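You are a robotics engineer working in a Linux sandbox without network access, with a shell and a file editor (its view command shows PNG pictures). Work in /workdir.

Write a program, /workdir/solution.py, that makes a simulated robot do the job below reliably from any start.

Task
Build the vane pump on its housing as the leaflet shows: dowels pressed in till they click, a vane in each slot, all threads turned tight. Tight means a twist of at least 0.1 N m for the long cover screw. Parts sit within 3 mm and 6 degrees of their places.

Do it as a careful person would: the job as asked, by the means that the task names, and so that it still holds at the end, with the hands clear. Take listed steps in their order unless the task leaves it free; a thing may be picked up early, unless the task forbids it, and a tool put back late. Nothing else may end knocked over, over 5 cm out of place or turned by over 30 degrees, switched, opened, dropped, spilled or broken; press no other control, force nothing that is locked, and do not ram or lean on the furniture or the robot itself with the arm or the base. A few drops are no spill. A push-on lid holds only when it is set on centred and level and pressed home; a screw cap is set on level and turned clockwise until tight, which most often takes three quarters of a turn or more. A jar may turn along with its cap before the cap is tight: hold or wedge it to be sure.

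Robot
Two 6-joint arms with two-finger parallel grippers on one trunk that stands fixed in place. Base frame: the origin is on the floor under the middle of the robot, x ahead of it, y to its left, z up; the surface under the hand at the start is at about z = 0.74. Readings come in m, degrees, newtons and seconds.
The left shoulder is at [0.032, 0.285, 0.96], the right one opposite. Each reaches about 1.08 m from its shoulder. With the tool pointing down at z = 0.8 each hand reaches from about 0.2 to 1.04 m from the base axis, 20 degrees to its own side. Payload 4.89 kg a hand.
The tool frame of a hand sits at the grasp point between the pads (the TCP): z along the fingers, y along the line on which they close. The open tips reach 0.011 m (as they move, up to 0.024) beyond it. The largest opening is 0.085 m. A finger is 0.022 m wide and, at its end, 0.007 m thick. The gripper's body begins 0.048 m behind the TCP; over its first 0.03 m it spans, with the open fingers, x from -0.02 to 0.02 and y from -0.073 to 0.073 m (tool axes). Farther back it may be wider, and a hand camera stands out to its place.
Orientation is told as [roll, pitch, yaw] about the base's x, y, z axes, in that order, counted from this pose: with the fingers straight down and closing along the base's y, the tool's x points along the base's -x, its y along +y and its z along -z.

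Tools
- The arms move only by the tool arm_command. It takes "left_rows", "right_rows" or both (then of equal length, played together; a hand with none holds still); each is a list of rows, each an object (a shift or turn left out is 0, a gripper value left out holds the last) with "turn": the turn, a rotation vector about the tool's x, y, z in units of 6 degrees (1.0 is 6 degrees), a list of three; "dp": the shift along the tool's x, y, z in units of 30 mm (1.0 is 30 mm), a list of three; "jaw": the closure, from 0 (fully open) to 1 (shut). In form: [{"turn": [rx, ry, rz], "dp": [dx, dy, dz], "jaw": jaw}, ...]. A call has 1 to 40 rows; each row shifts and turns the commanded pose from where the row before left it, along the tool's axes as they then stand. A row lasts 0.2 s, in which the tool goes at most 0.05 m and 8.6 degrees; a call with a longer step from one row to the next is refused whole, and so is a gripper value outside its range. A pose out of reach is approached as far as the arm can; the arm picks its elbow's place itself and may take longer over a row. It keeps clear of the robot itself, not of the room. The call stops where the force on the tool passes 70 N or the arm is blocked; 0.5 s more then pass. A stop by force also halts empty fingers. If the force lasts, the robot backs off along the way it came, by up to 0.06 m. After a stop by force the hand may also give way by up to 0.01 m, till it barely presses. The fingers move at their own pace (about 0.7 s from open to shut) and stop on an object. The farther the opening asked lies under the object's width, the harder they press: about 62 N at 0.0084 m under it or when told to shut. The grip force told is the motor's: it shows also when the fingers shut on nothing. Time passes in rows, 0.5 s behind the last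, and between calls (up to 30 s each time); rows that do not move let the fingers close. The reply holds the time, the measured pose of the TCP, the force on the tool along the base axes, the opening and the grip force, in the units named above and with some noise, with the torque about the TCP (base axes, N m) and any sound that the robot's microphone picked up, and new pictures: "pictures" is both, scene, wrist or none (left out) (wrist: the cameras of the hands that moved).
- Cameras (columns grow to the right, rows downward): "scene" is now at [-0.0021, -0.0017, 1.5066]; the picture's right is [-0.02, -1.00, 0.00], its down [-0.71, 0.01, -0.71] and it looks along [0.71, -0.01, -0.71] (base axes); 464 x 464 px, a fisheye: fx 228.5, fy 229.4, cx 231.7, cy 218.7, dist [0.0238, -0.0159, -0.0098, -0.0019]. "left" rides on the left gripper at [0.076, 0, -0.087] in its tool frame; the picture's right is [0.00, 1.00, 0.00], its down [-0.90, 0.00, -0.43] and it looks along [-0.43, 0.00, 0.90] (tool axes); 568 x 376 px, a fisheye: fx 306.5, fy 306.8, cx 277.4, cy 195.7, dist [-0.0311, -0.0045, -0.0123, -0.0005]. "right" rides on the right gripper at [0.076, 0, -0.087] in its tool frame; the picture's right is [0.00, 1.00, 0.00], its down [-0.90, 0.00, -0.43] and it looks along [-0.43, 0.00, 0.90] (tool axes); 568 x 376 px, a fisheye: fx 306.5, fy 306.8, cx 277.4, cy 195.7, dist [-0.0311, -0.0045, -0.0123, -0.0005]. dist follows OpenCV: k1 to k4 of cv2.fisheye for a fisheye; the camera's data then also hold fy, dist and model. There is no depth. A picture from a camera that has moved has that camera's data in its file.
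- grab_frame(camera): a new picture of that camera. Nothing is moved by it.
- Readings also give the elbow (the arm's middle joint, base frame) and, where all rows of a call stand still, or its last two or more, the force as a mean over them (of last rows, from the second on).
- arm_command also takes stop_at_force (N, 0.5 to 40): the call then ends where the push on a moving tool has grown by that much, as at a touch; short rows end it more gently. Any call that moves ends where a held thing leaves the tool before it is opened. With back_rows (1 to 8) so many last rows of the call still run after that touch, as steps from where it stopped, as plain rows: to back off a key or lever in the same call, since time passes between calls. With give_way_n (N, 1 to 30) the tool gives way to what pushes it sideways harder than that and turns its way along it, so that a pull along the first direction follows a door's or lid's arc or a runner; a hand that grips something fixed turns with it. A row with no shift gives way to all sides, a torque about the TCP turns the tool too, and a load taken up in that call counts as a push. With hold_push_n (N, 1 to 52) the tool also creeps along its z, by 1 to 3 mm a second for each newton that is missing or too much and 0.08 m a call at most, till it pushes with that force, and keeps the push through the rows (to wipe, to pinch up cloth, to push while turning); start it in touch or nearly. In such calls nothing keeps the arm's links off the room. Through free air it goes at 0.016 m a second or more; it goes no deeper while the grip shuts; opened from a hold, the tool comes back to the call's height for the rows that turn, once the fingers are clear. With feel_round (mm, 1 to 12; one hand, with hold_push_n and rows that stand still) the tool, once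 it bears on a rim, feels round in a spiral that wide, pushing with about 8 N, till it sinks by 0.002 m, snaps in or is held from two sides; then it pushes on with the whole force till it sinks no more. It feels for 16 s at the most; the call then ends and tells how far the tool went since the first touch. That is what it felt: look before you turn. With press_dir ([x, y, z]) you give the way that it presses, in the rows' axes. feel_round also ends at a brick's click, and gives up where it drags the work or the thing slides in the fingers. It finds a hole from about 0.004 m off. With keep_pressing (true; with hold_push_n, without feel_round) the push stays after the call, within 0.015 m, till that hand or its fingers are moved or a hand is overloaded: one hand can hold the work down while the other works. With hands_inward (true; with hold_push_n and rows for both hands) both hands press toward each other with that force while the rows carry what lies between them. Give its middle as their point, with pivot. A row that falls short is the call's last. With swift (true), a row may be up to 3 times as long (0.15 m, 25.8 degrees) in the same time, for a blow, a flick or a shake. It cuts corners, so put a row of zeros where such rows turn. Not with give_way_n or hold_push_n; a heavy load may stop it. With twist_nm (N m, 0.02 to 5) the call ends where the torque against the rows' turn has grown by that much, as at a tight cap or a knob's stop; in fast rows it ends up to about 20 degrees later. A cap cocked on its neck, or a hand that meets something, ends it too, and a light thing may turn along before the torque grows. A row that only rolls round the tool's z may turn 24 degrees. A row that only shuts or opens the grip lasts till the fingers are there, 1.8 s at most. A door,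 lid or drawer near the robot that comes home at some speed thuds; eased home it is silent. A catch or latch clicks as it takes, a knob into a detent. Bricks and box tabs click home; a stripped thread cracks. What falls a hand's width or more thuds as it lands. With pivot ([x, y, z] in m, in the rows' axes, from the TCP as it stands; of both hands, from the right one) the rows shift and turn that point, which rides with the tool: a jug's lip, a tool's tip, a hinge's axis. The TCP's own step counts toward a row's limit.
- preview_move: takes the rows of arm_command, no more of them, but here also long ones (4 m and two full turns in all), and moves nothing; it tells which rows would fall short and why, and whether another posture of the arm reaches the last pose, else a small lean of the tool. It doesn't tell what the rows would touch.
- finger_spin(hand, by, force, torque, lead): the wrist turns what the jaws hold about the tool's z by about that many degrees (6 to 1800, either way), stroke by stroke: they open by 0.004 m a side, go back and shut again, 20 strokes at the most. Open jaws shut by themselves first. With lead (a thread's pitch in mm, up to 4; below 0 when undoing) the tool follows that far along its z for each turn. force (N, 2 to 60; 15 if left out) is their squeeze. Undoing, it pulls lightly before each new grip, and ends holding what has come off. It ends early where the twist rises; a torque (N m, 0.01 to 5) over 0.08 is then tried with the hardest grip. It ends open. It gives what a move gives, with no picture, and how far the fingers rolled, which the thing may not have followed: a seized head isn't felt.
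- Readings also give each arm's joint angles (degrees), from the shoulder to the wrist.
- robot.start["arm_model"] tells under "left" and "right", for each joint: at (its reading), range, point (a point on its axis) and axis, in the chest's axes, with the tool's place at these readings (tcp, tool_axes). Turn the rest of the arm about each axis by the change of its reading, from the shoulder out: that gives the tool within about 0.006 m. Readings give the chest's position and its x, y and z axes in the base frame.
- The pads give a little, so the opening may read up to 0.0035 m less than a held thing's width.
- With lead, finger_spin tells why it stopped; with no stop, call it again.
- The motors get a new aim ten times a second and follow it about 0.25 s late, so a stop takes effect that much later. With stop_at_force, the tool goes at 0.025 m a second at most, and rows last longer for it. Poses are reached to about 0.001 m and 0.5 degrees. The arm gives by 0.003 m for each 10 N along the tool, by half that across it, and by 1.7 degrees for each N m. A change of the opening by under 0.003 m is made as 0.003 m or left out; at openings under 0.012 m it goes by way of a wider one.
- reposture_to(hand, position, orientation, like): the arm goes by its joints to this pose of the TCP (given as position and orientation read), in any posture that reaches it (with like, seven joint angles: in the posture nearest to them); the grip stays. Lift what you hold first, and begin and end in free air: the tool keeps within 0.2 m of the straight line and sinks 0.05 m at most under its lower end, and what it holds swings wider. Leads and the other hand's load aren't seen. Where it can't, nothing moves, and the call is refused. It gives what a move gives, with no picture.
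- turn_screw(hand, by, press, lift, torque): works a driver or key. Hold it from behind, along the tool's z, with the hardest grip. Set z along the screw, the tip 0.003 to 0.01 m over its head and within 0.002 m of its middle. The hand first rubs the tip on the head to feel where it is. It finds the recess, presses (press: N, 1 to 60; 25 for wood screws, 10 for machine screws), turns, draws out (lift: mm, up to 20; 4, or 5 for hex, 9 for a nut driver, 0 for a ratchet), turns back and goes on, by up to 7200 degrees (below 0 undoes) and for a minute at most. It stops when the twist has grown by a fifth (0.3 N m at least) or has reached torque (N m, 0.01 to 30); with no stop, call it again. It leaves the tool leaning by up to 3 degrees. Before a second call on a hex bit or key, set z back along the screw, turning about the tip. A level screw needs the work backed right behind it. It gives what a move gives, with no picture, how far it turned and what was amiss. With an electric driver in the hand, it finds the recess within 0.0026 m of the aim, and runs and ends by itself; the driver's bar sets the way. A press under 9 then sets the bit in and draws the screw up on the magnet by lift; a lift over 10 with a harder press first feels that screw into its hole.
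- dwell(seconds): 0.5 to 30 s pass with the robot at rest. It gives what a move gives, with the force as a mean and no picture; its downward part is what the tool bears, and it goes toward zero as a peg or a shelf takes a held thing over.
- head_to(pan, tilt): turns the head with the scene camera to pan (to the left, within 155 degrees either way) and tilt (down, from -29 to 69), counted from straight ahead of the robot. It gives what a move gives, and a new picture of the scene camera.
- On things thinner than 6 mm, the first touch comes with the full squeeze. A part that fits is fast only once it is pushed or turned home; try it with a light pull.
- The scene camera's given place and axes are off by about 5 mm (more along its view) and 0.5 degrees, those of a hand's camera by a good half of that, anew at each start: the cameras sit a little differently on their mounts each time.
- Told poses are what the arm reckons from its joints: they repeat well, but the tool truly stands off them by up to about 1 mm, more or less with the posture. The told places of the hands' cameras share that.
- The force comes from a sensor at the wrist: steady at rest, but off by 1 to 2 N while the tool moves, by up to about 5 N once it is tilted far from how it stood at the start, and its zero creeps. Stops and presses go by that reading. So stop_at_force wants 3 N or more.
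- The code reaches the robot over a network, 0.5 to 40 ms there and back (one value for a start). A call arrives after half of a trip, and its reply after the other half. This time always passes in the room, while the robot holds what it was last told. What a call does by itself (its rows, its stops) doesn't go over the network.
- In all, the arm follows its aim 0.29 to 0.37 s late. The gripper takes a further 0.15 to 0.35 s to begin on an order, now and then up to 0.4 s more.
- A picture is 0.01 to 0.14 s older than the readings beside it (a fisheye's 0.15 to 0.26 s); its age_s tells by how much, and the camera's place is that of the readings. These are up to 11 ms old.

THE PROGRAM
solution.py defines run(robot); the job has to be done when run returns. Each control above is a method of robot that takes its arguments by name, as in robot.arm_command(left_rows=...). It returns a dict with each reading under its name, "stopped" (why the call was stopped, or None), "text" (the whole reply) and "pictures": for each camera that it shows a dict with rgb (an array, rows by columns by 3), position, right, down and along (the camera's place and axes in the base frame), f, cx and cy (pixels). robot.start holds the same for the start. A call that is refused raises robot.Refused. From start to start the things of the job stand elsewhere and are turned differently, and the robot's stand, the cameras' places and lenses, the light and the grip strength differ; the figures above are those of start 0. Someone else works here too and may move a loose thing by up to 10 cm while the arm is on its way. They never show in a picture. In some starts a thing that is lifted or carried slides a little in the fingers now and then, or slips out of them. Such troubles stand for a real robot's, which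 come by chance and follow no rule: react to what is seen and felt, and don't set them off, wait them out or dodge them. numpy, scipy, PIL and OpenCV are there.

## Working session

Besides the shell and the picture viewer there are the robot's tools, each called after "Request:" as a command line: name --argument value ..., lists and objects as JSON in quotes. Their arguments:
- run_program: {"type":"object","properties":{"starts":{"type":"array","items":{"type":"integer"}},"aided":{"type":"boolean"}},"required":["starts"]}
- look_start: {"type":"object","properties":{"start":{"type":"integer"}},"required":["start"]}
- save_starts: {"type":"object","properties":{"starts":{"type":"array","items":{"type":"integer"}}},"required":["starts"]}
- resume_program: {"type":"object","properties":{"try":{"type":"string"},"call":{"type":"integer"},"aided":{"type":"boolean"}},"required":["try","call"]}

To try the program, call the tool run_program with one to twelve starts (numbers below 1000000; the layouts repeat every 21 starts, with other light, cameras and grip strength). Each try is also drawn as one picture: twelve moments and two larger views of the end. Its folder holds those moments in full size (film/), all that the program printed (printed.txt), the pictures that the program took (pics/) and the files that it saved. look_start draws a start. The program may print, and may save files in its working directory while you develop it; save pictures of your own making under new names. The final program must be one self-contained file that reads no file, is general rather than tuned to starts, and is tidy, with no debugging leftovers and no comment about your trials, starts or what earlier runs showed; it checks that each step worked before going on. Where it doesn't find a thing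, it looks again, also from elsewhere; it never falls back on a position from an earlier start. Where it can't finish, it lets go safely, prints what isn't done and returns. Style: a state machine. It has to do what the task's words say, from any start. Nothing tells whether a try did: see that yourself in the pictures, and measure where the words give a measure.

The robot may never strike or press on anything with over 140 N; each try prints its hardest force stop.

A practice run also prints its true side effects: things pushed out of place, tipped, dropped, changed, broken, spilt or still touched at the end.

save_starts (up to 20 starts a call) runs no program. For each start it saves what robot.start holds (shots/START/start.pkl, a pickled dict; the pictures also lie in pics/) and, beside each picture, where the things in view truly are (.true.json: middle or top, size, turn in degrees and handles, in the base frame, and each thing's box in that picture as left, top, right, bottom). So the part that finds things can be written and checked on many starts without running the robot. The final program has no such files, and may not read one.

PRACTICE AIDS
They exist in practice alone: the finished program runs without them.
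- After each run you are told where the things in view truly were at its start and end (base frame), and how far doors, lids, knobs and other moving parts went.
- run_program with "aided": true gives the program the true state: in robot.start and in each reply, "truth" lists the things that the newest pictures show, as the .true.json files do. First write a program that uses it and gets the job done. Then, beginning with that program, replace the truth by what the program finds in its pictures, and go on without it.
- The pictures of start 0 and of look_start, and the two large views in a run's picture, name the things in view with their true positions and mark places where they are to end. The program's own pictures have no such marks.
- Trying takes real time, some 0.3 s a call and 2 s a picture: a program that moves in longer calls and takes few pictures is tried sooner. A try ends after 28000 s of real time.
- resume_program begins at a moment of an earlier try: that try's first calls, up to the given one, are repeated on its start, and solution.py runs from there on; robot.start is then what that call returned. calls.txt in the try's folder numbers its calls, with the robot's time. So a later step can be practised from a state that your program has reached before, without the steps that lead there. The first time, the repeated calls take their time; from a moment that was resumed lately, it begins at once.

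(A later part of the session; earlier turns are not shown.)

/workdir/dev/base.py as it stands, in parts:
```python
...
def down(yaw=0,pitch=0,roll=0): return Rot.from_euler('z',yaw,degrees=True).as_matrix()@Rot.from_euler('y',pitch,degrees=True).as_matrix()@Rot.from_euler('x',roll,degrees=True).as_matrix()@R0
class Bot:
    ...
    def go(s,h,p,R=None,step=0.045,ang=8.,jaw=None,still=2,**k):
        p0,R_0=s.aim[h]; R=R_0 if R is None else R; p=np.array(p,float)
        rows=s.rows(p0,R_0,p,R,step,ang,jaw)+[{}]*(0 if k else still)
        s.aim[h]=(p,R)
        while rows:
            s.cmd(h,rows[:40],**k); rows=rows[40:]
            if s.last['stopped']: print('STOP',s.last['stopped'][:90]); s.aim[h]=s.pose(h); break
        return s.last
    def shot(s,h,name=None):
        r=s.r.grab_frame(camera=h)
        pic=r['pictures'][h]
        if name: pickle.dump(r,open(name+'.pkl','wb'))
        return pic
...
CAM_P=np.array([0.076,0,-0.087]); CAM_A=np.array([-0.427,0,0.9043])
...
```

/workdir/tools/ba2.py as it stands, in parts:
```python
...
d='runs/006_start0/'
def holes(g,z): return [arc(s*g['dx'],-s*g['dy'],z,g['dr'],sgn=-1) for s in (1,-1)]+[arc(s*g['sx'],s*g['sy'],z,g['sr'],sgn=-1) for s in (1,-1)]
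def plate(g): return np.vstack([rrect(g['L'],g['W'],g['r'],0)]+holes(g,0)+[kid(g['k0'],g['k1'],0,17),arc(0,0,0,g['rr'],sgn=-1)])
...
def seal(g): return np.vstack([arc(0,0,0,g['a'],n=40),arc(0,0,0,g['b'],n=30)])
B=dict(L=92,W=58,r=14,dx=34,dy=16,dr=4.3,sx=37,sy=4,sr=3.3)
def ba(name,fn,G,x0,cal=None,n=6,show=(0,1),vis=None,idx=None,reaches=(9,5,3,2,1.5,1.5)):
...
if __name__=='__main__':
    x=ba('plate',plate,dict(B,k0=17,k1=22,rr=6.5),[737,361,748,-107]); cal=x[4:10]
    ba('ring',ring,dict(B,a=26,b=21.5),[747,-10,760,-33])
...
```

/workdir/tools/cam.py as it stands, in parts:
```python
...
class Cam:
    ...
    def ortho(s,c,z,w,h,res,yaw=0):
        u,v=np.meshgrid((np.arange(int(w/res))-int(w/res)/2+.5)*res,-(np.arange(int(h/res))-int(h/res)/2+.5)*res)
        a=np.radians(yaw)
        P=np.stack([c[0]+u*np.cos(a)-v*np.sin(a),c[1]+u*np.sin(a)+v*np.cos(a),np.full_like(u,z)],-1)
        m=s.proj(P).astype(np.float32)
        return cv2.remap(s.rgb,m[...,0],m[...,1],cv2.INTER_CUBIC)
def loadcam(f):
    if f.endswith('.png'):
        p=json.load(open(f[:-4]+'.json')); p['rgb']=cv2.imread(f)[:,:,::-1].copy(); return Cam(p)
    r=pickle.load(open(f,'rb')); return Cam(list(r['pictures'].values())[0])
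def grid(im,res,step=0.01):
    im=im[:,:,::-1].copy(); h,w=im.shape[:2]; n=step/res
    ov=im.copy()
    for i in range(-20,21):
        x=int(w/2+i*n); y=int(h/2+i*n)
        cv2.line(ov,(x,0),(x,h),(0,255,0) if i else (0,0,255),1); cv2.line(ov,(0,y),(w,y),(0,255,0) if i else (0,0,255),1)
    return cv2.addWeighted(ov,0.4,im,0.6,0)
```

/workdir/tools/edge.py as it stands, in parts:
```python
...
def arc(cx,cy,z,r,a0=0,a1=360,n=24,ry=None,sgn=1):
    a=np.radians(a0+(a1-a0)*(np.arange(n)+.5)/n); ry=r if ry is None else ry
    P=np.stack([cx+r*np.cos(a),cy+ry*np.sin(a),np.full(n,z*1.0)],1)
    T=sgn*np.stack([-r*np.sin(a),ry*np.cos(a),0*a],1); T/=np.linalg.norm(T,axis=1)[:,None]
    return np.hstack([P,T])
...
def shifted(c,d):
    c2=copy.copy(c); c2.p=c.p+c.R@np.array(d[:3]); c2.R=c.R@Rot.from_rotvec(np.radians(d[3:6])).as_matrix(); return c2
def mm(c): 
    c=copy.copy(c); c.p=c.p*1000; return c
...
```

View /workdir/view/a.png

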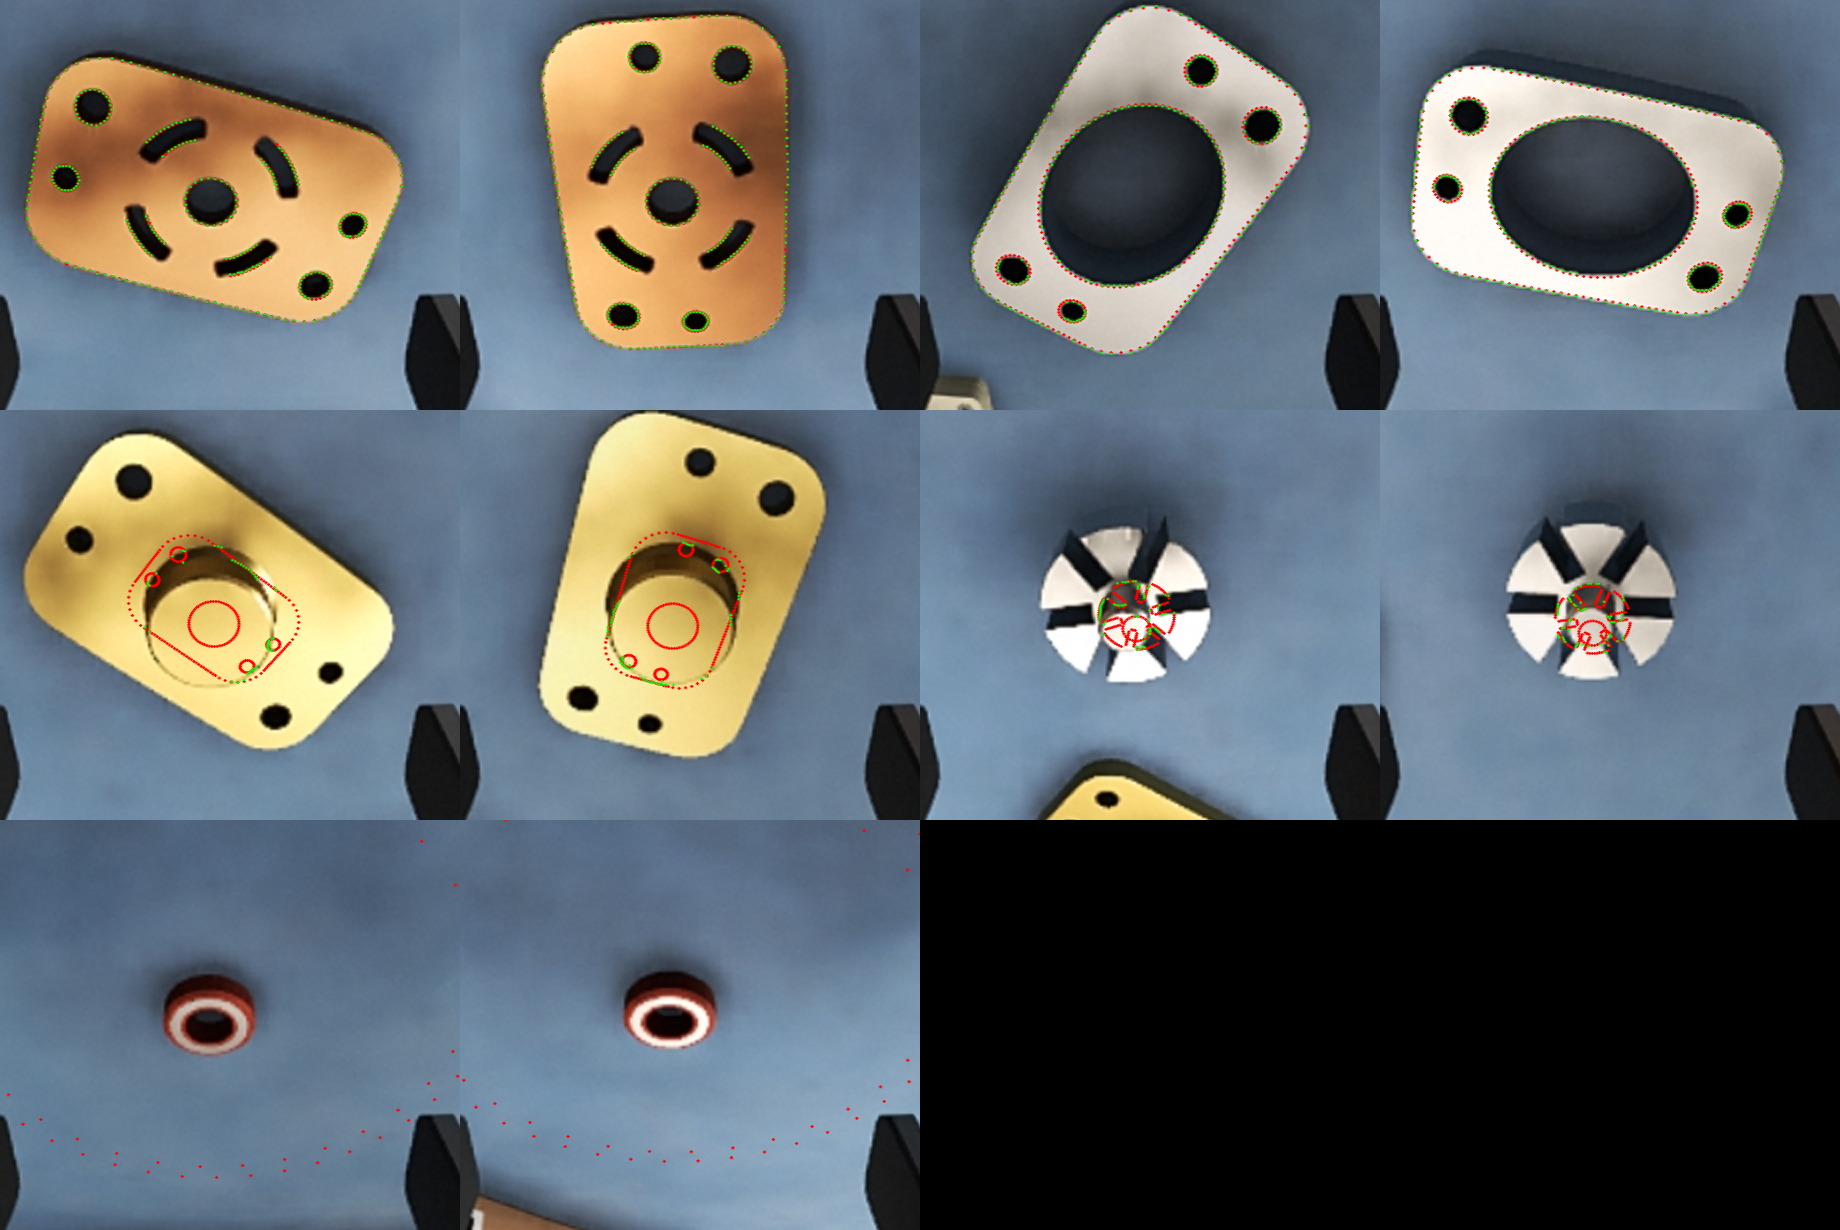

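```bash
cd /workdir; python3 - <<'E'
import re
s=open('tools/ba2.py').read()
s=s.replace("arc(s*g['dx'],-s*g['dy'],z","arc(s*34,-s*16,z").replace("arc(s*g['sx'],s*g['sy'],z","arc(s*37,s*4,z").replace("dx=34,dy=16,","").replace("sx=37,sy=4,","")
s=s.replace("ims=[]\nif","ims=[]\nif").replace("x=ba('plate'","x=ba('plate'")
open('tools/ba2.py','w').write(s)
E
python3 tools/ba2.py
```

```text
plate [ 736.01  360.59  746.91 -106.42    2.15   -0.07   -2.59    0.27    0.47   -0.03    0.07] med 0.20 1888
    {'L': 91.57, 'W': 57.43, 'r': 15.07, 'dr': 4.41, 'sr': 3.5, 'k0': 16.78, 'k1': 22.13, 'rr': 6.53}
ring [745.9  -10.02 760.6  -33.17   2.88  -0.36  -3.75  -0.06   0.2    0.73   0.51] med 0.17 1482
    {'L': 91.1, 'W': 57.13, 'r': 14.82, 'dr': 4.62, 'sr': 3.71, 'a': 26.42, 'b': 22.03}
ring [745.91 -10.01 759.34 -32.36   2.15  -0.07  -2.59   0.27   0.47  -0.03   0.  ] med 0.20 1731
    {'L': 91.71, 'W': 57.62, 'r': 15.03, 'dr': 4.33, 'sr': 3.42, 'a': 26.16, 'b': 21.7}
cover [ 836.87  146.04  748.9  -126.39    2.15   -0.07   -2.59    0.27    0.47   -0.03    0.  ] med 0.21 1546
    {'L': 91.56, 'W': 57.76, 'r': 15.03, 'dr': 4.32, 'sr': 3.4, 'bz': 14.12, 'br': 13.96}
rotor [714.76 137.21 777.6   97.9    2.15  -0.07  -2.59   0.27   0.47  -0.03   0.  ] med 0.20 1112
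    {'R': 20.8, 'w': 2.84, 'r0': 7.94, 'sz': 12.32, 'sr': 4.83}
seal [978.65 447.8  747.42  93.53   2.15  -0.07  -2.59   0.27   0.47  -0.03   0.  ] med nan 0
    {'a': 54.82, 'b': 36.51}
numpy/_core/fromnumeric.py:3860: RuntimeWarning: Mean of empty slice.
  return _methods._mean(a, axis=axis, dtype=dtype,
numpy/_core/_methods.py:144: RuntimeWarning: invalid value encountered in scalar divide
  ret = ret.dtype.type(ret / rcount)
```

View /workdir/view/a.png

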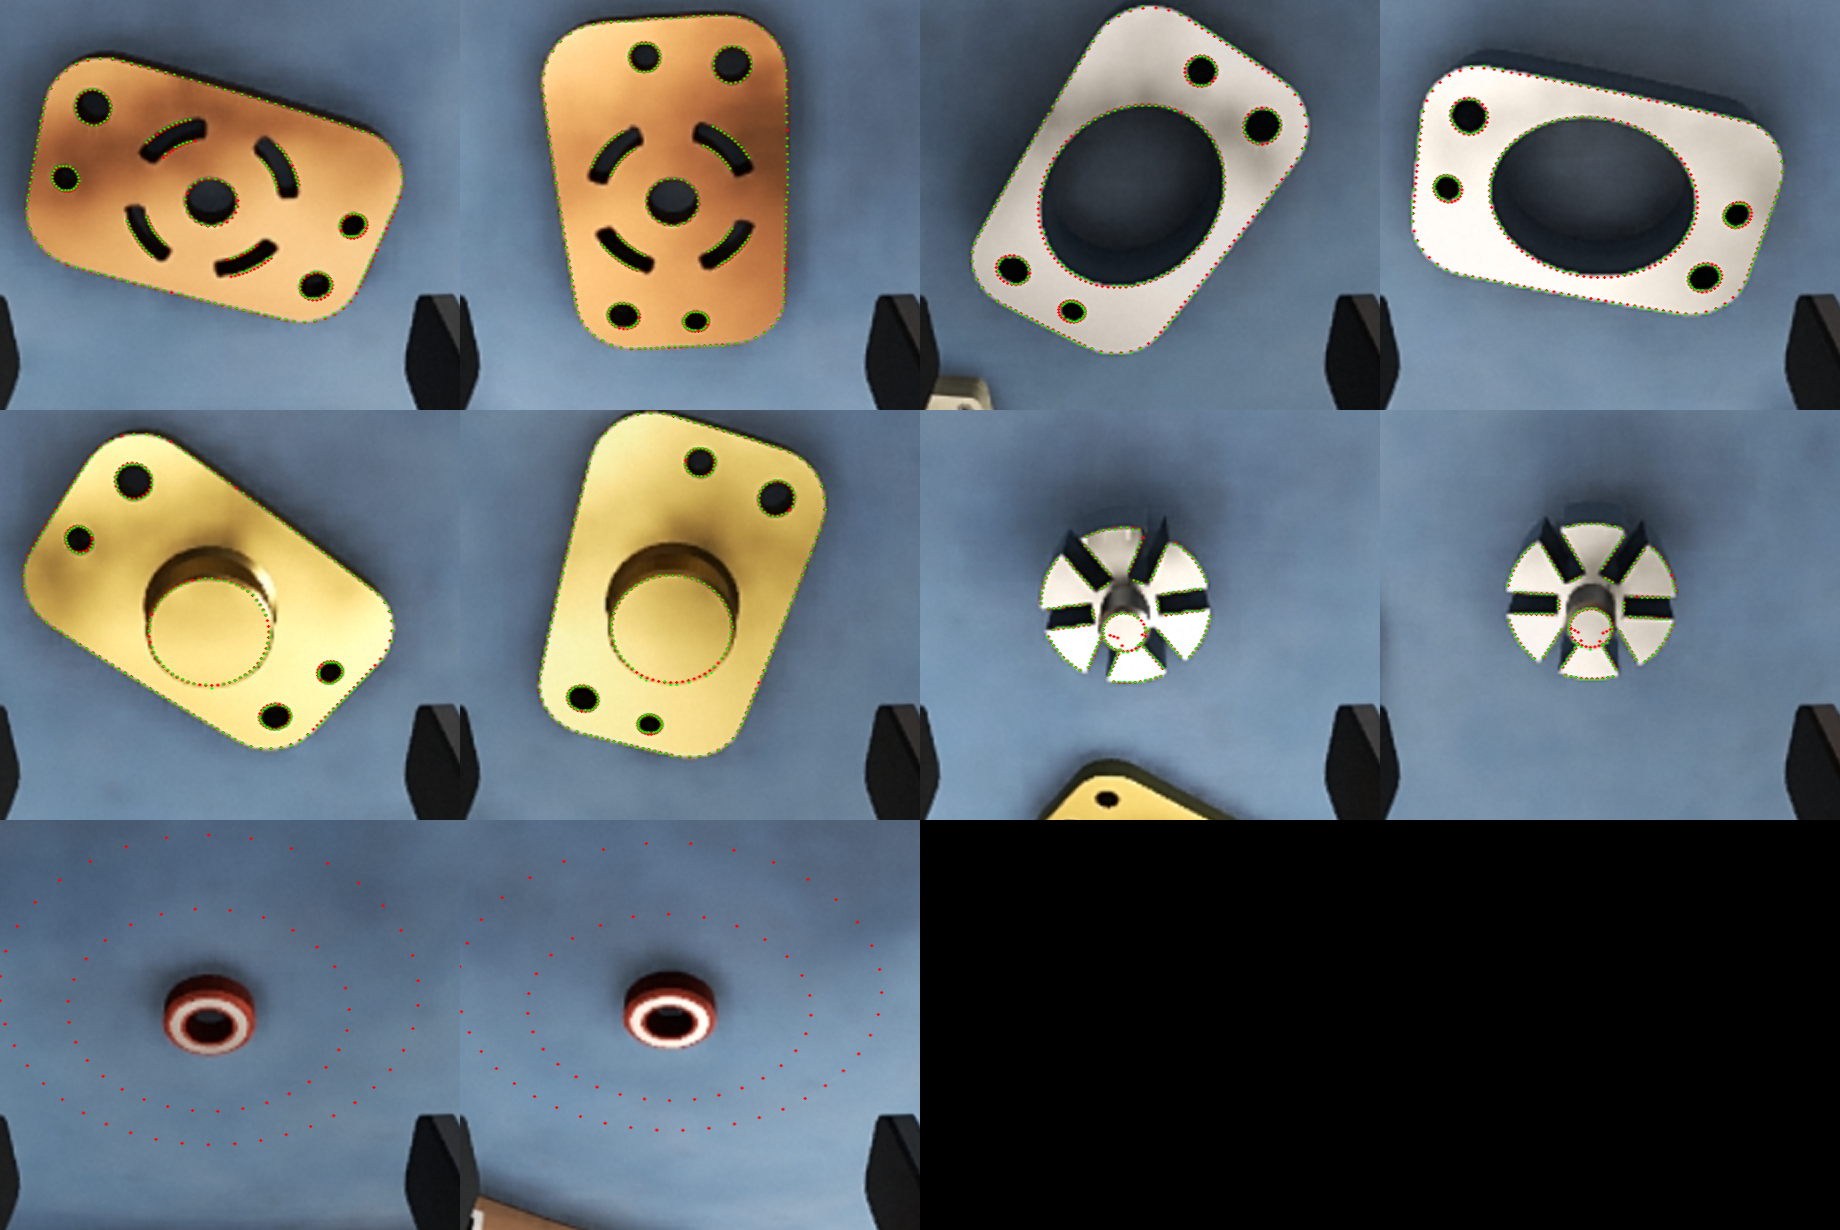

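```bash
cd /workdir; cat > tools/o2.py <<'E'
import sys;sys.path.insert(0,'tools')
from edge import *
d='runs/006_start0/'
CL=[2.15,-0.07,-2.59,0.27,0.47,-0.03]; CR=[0.92,0.21,2.23,-0.22,-0.17,0.03]
def cam(n,h):
    c=shifted(mm(loadcam(d+n+'.pkl')),CL if h=='l' else CR); c.p=c.p+[0,0,1.0 if h=='l' else -1.58]; return c
def o(n,h,c,z,w=150,hh=100,res=0.25): return grid(cam(n,h).ortho(c,z,w,hh,res,90),res,10)
if __name__=='__main__':
  ims=[o('dowel0','l',(869,364),763),o('dowel1','l',(869,364),763),o('dowel0','l',(869,364),799),
     o('vane0','r',(860,-120),752),o('vane1','r',(860,-120),752),o('vane0','r',(860,-120),764),
     o('screw0','r',(870,-250),772),o('screw1','r',(870,-250),772),o('screw0','r',(870,-250),793),
     o('driver0','r',(850,-370),966),o('driver0','r',(850,-370),810),o('seal0','l',(978.6,447.8),748,37.5,25,0.0625)]
  cv2.imwrite('view/a.png',np.vstack([np.hstack(ims[i:i+3]) for i in range(0,12,3)]))
E
python3 tools/o2.py
```

```text
(no output)
```

View /workdir/view/a.png

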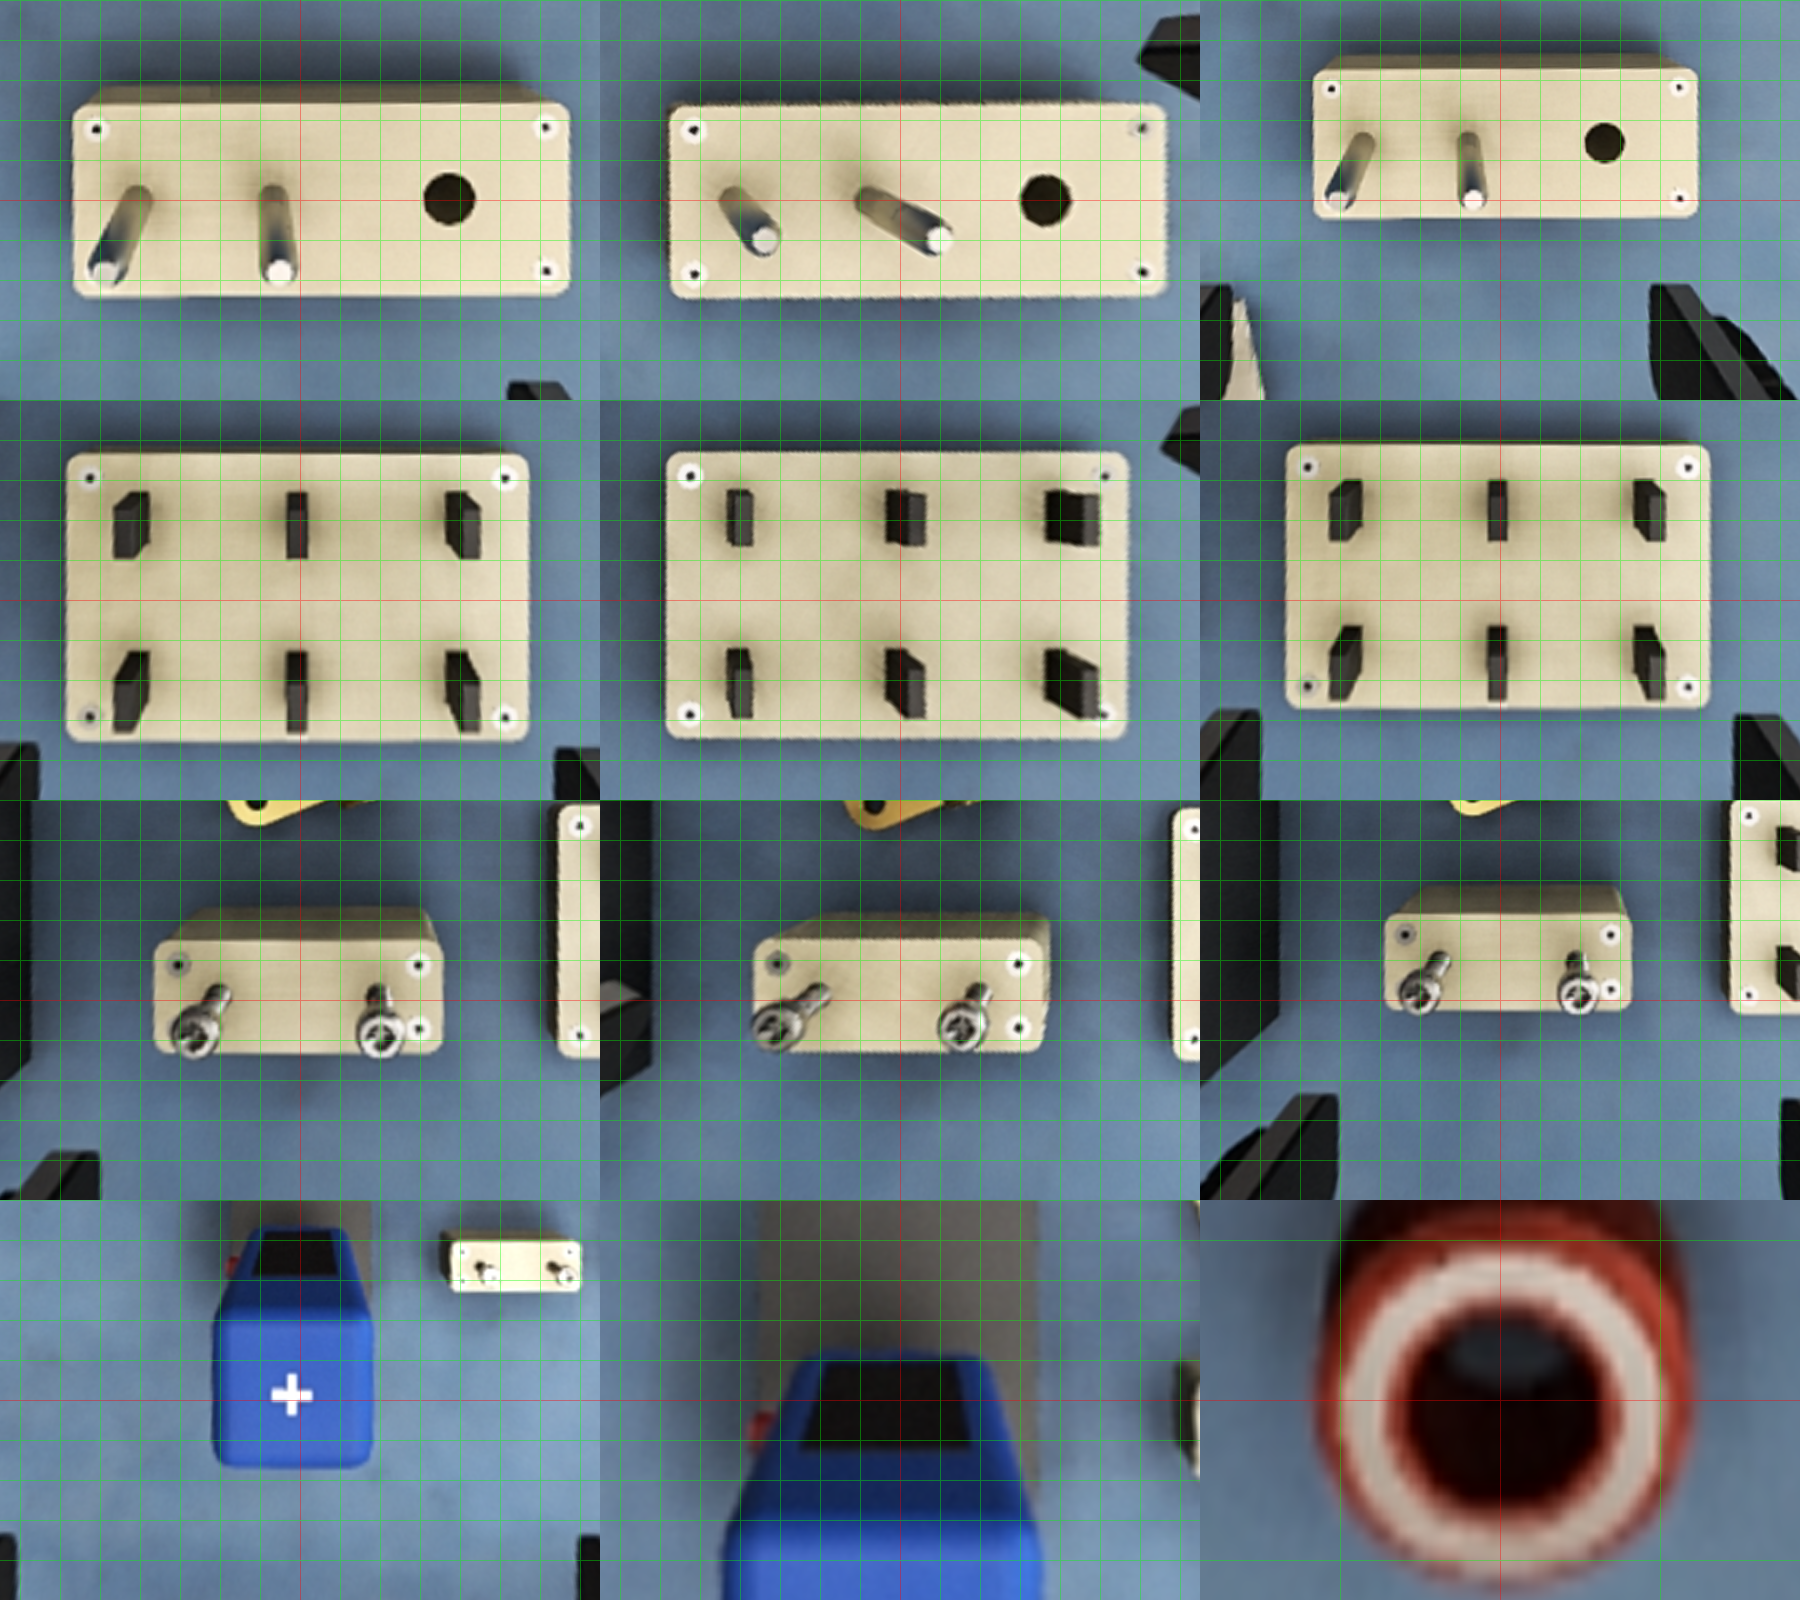

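```bash
cd /workdir; cat dev/base.py > solution.py; cat >> solution.py <<'E'
def run(robot):
    b=Bot(robot)
    b.go('right',[0.55,-0.45,1.08],down())
    k=0
    for h,ys in (('left',(0.36,0.10)),('right',(-0.36,-0.12))):
        for y,pitches in zip(ys,((18,-12),(-12,18))):
            for pitch in pitches:
                R=down(0,pitch); cam=np.array([0.74 if pitch>0 else 0.76,y,1.13])
                b.go(h,cam-R@CAM_P,R); b.shot(h,'sv%d'%k); k+=1
        b.go(h,[0.55,0.45 if h=='left' else -0.45,1.08],down())
E
```

```text
(no output)
```

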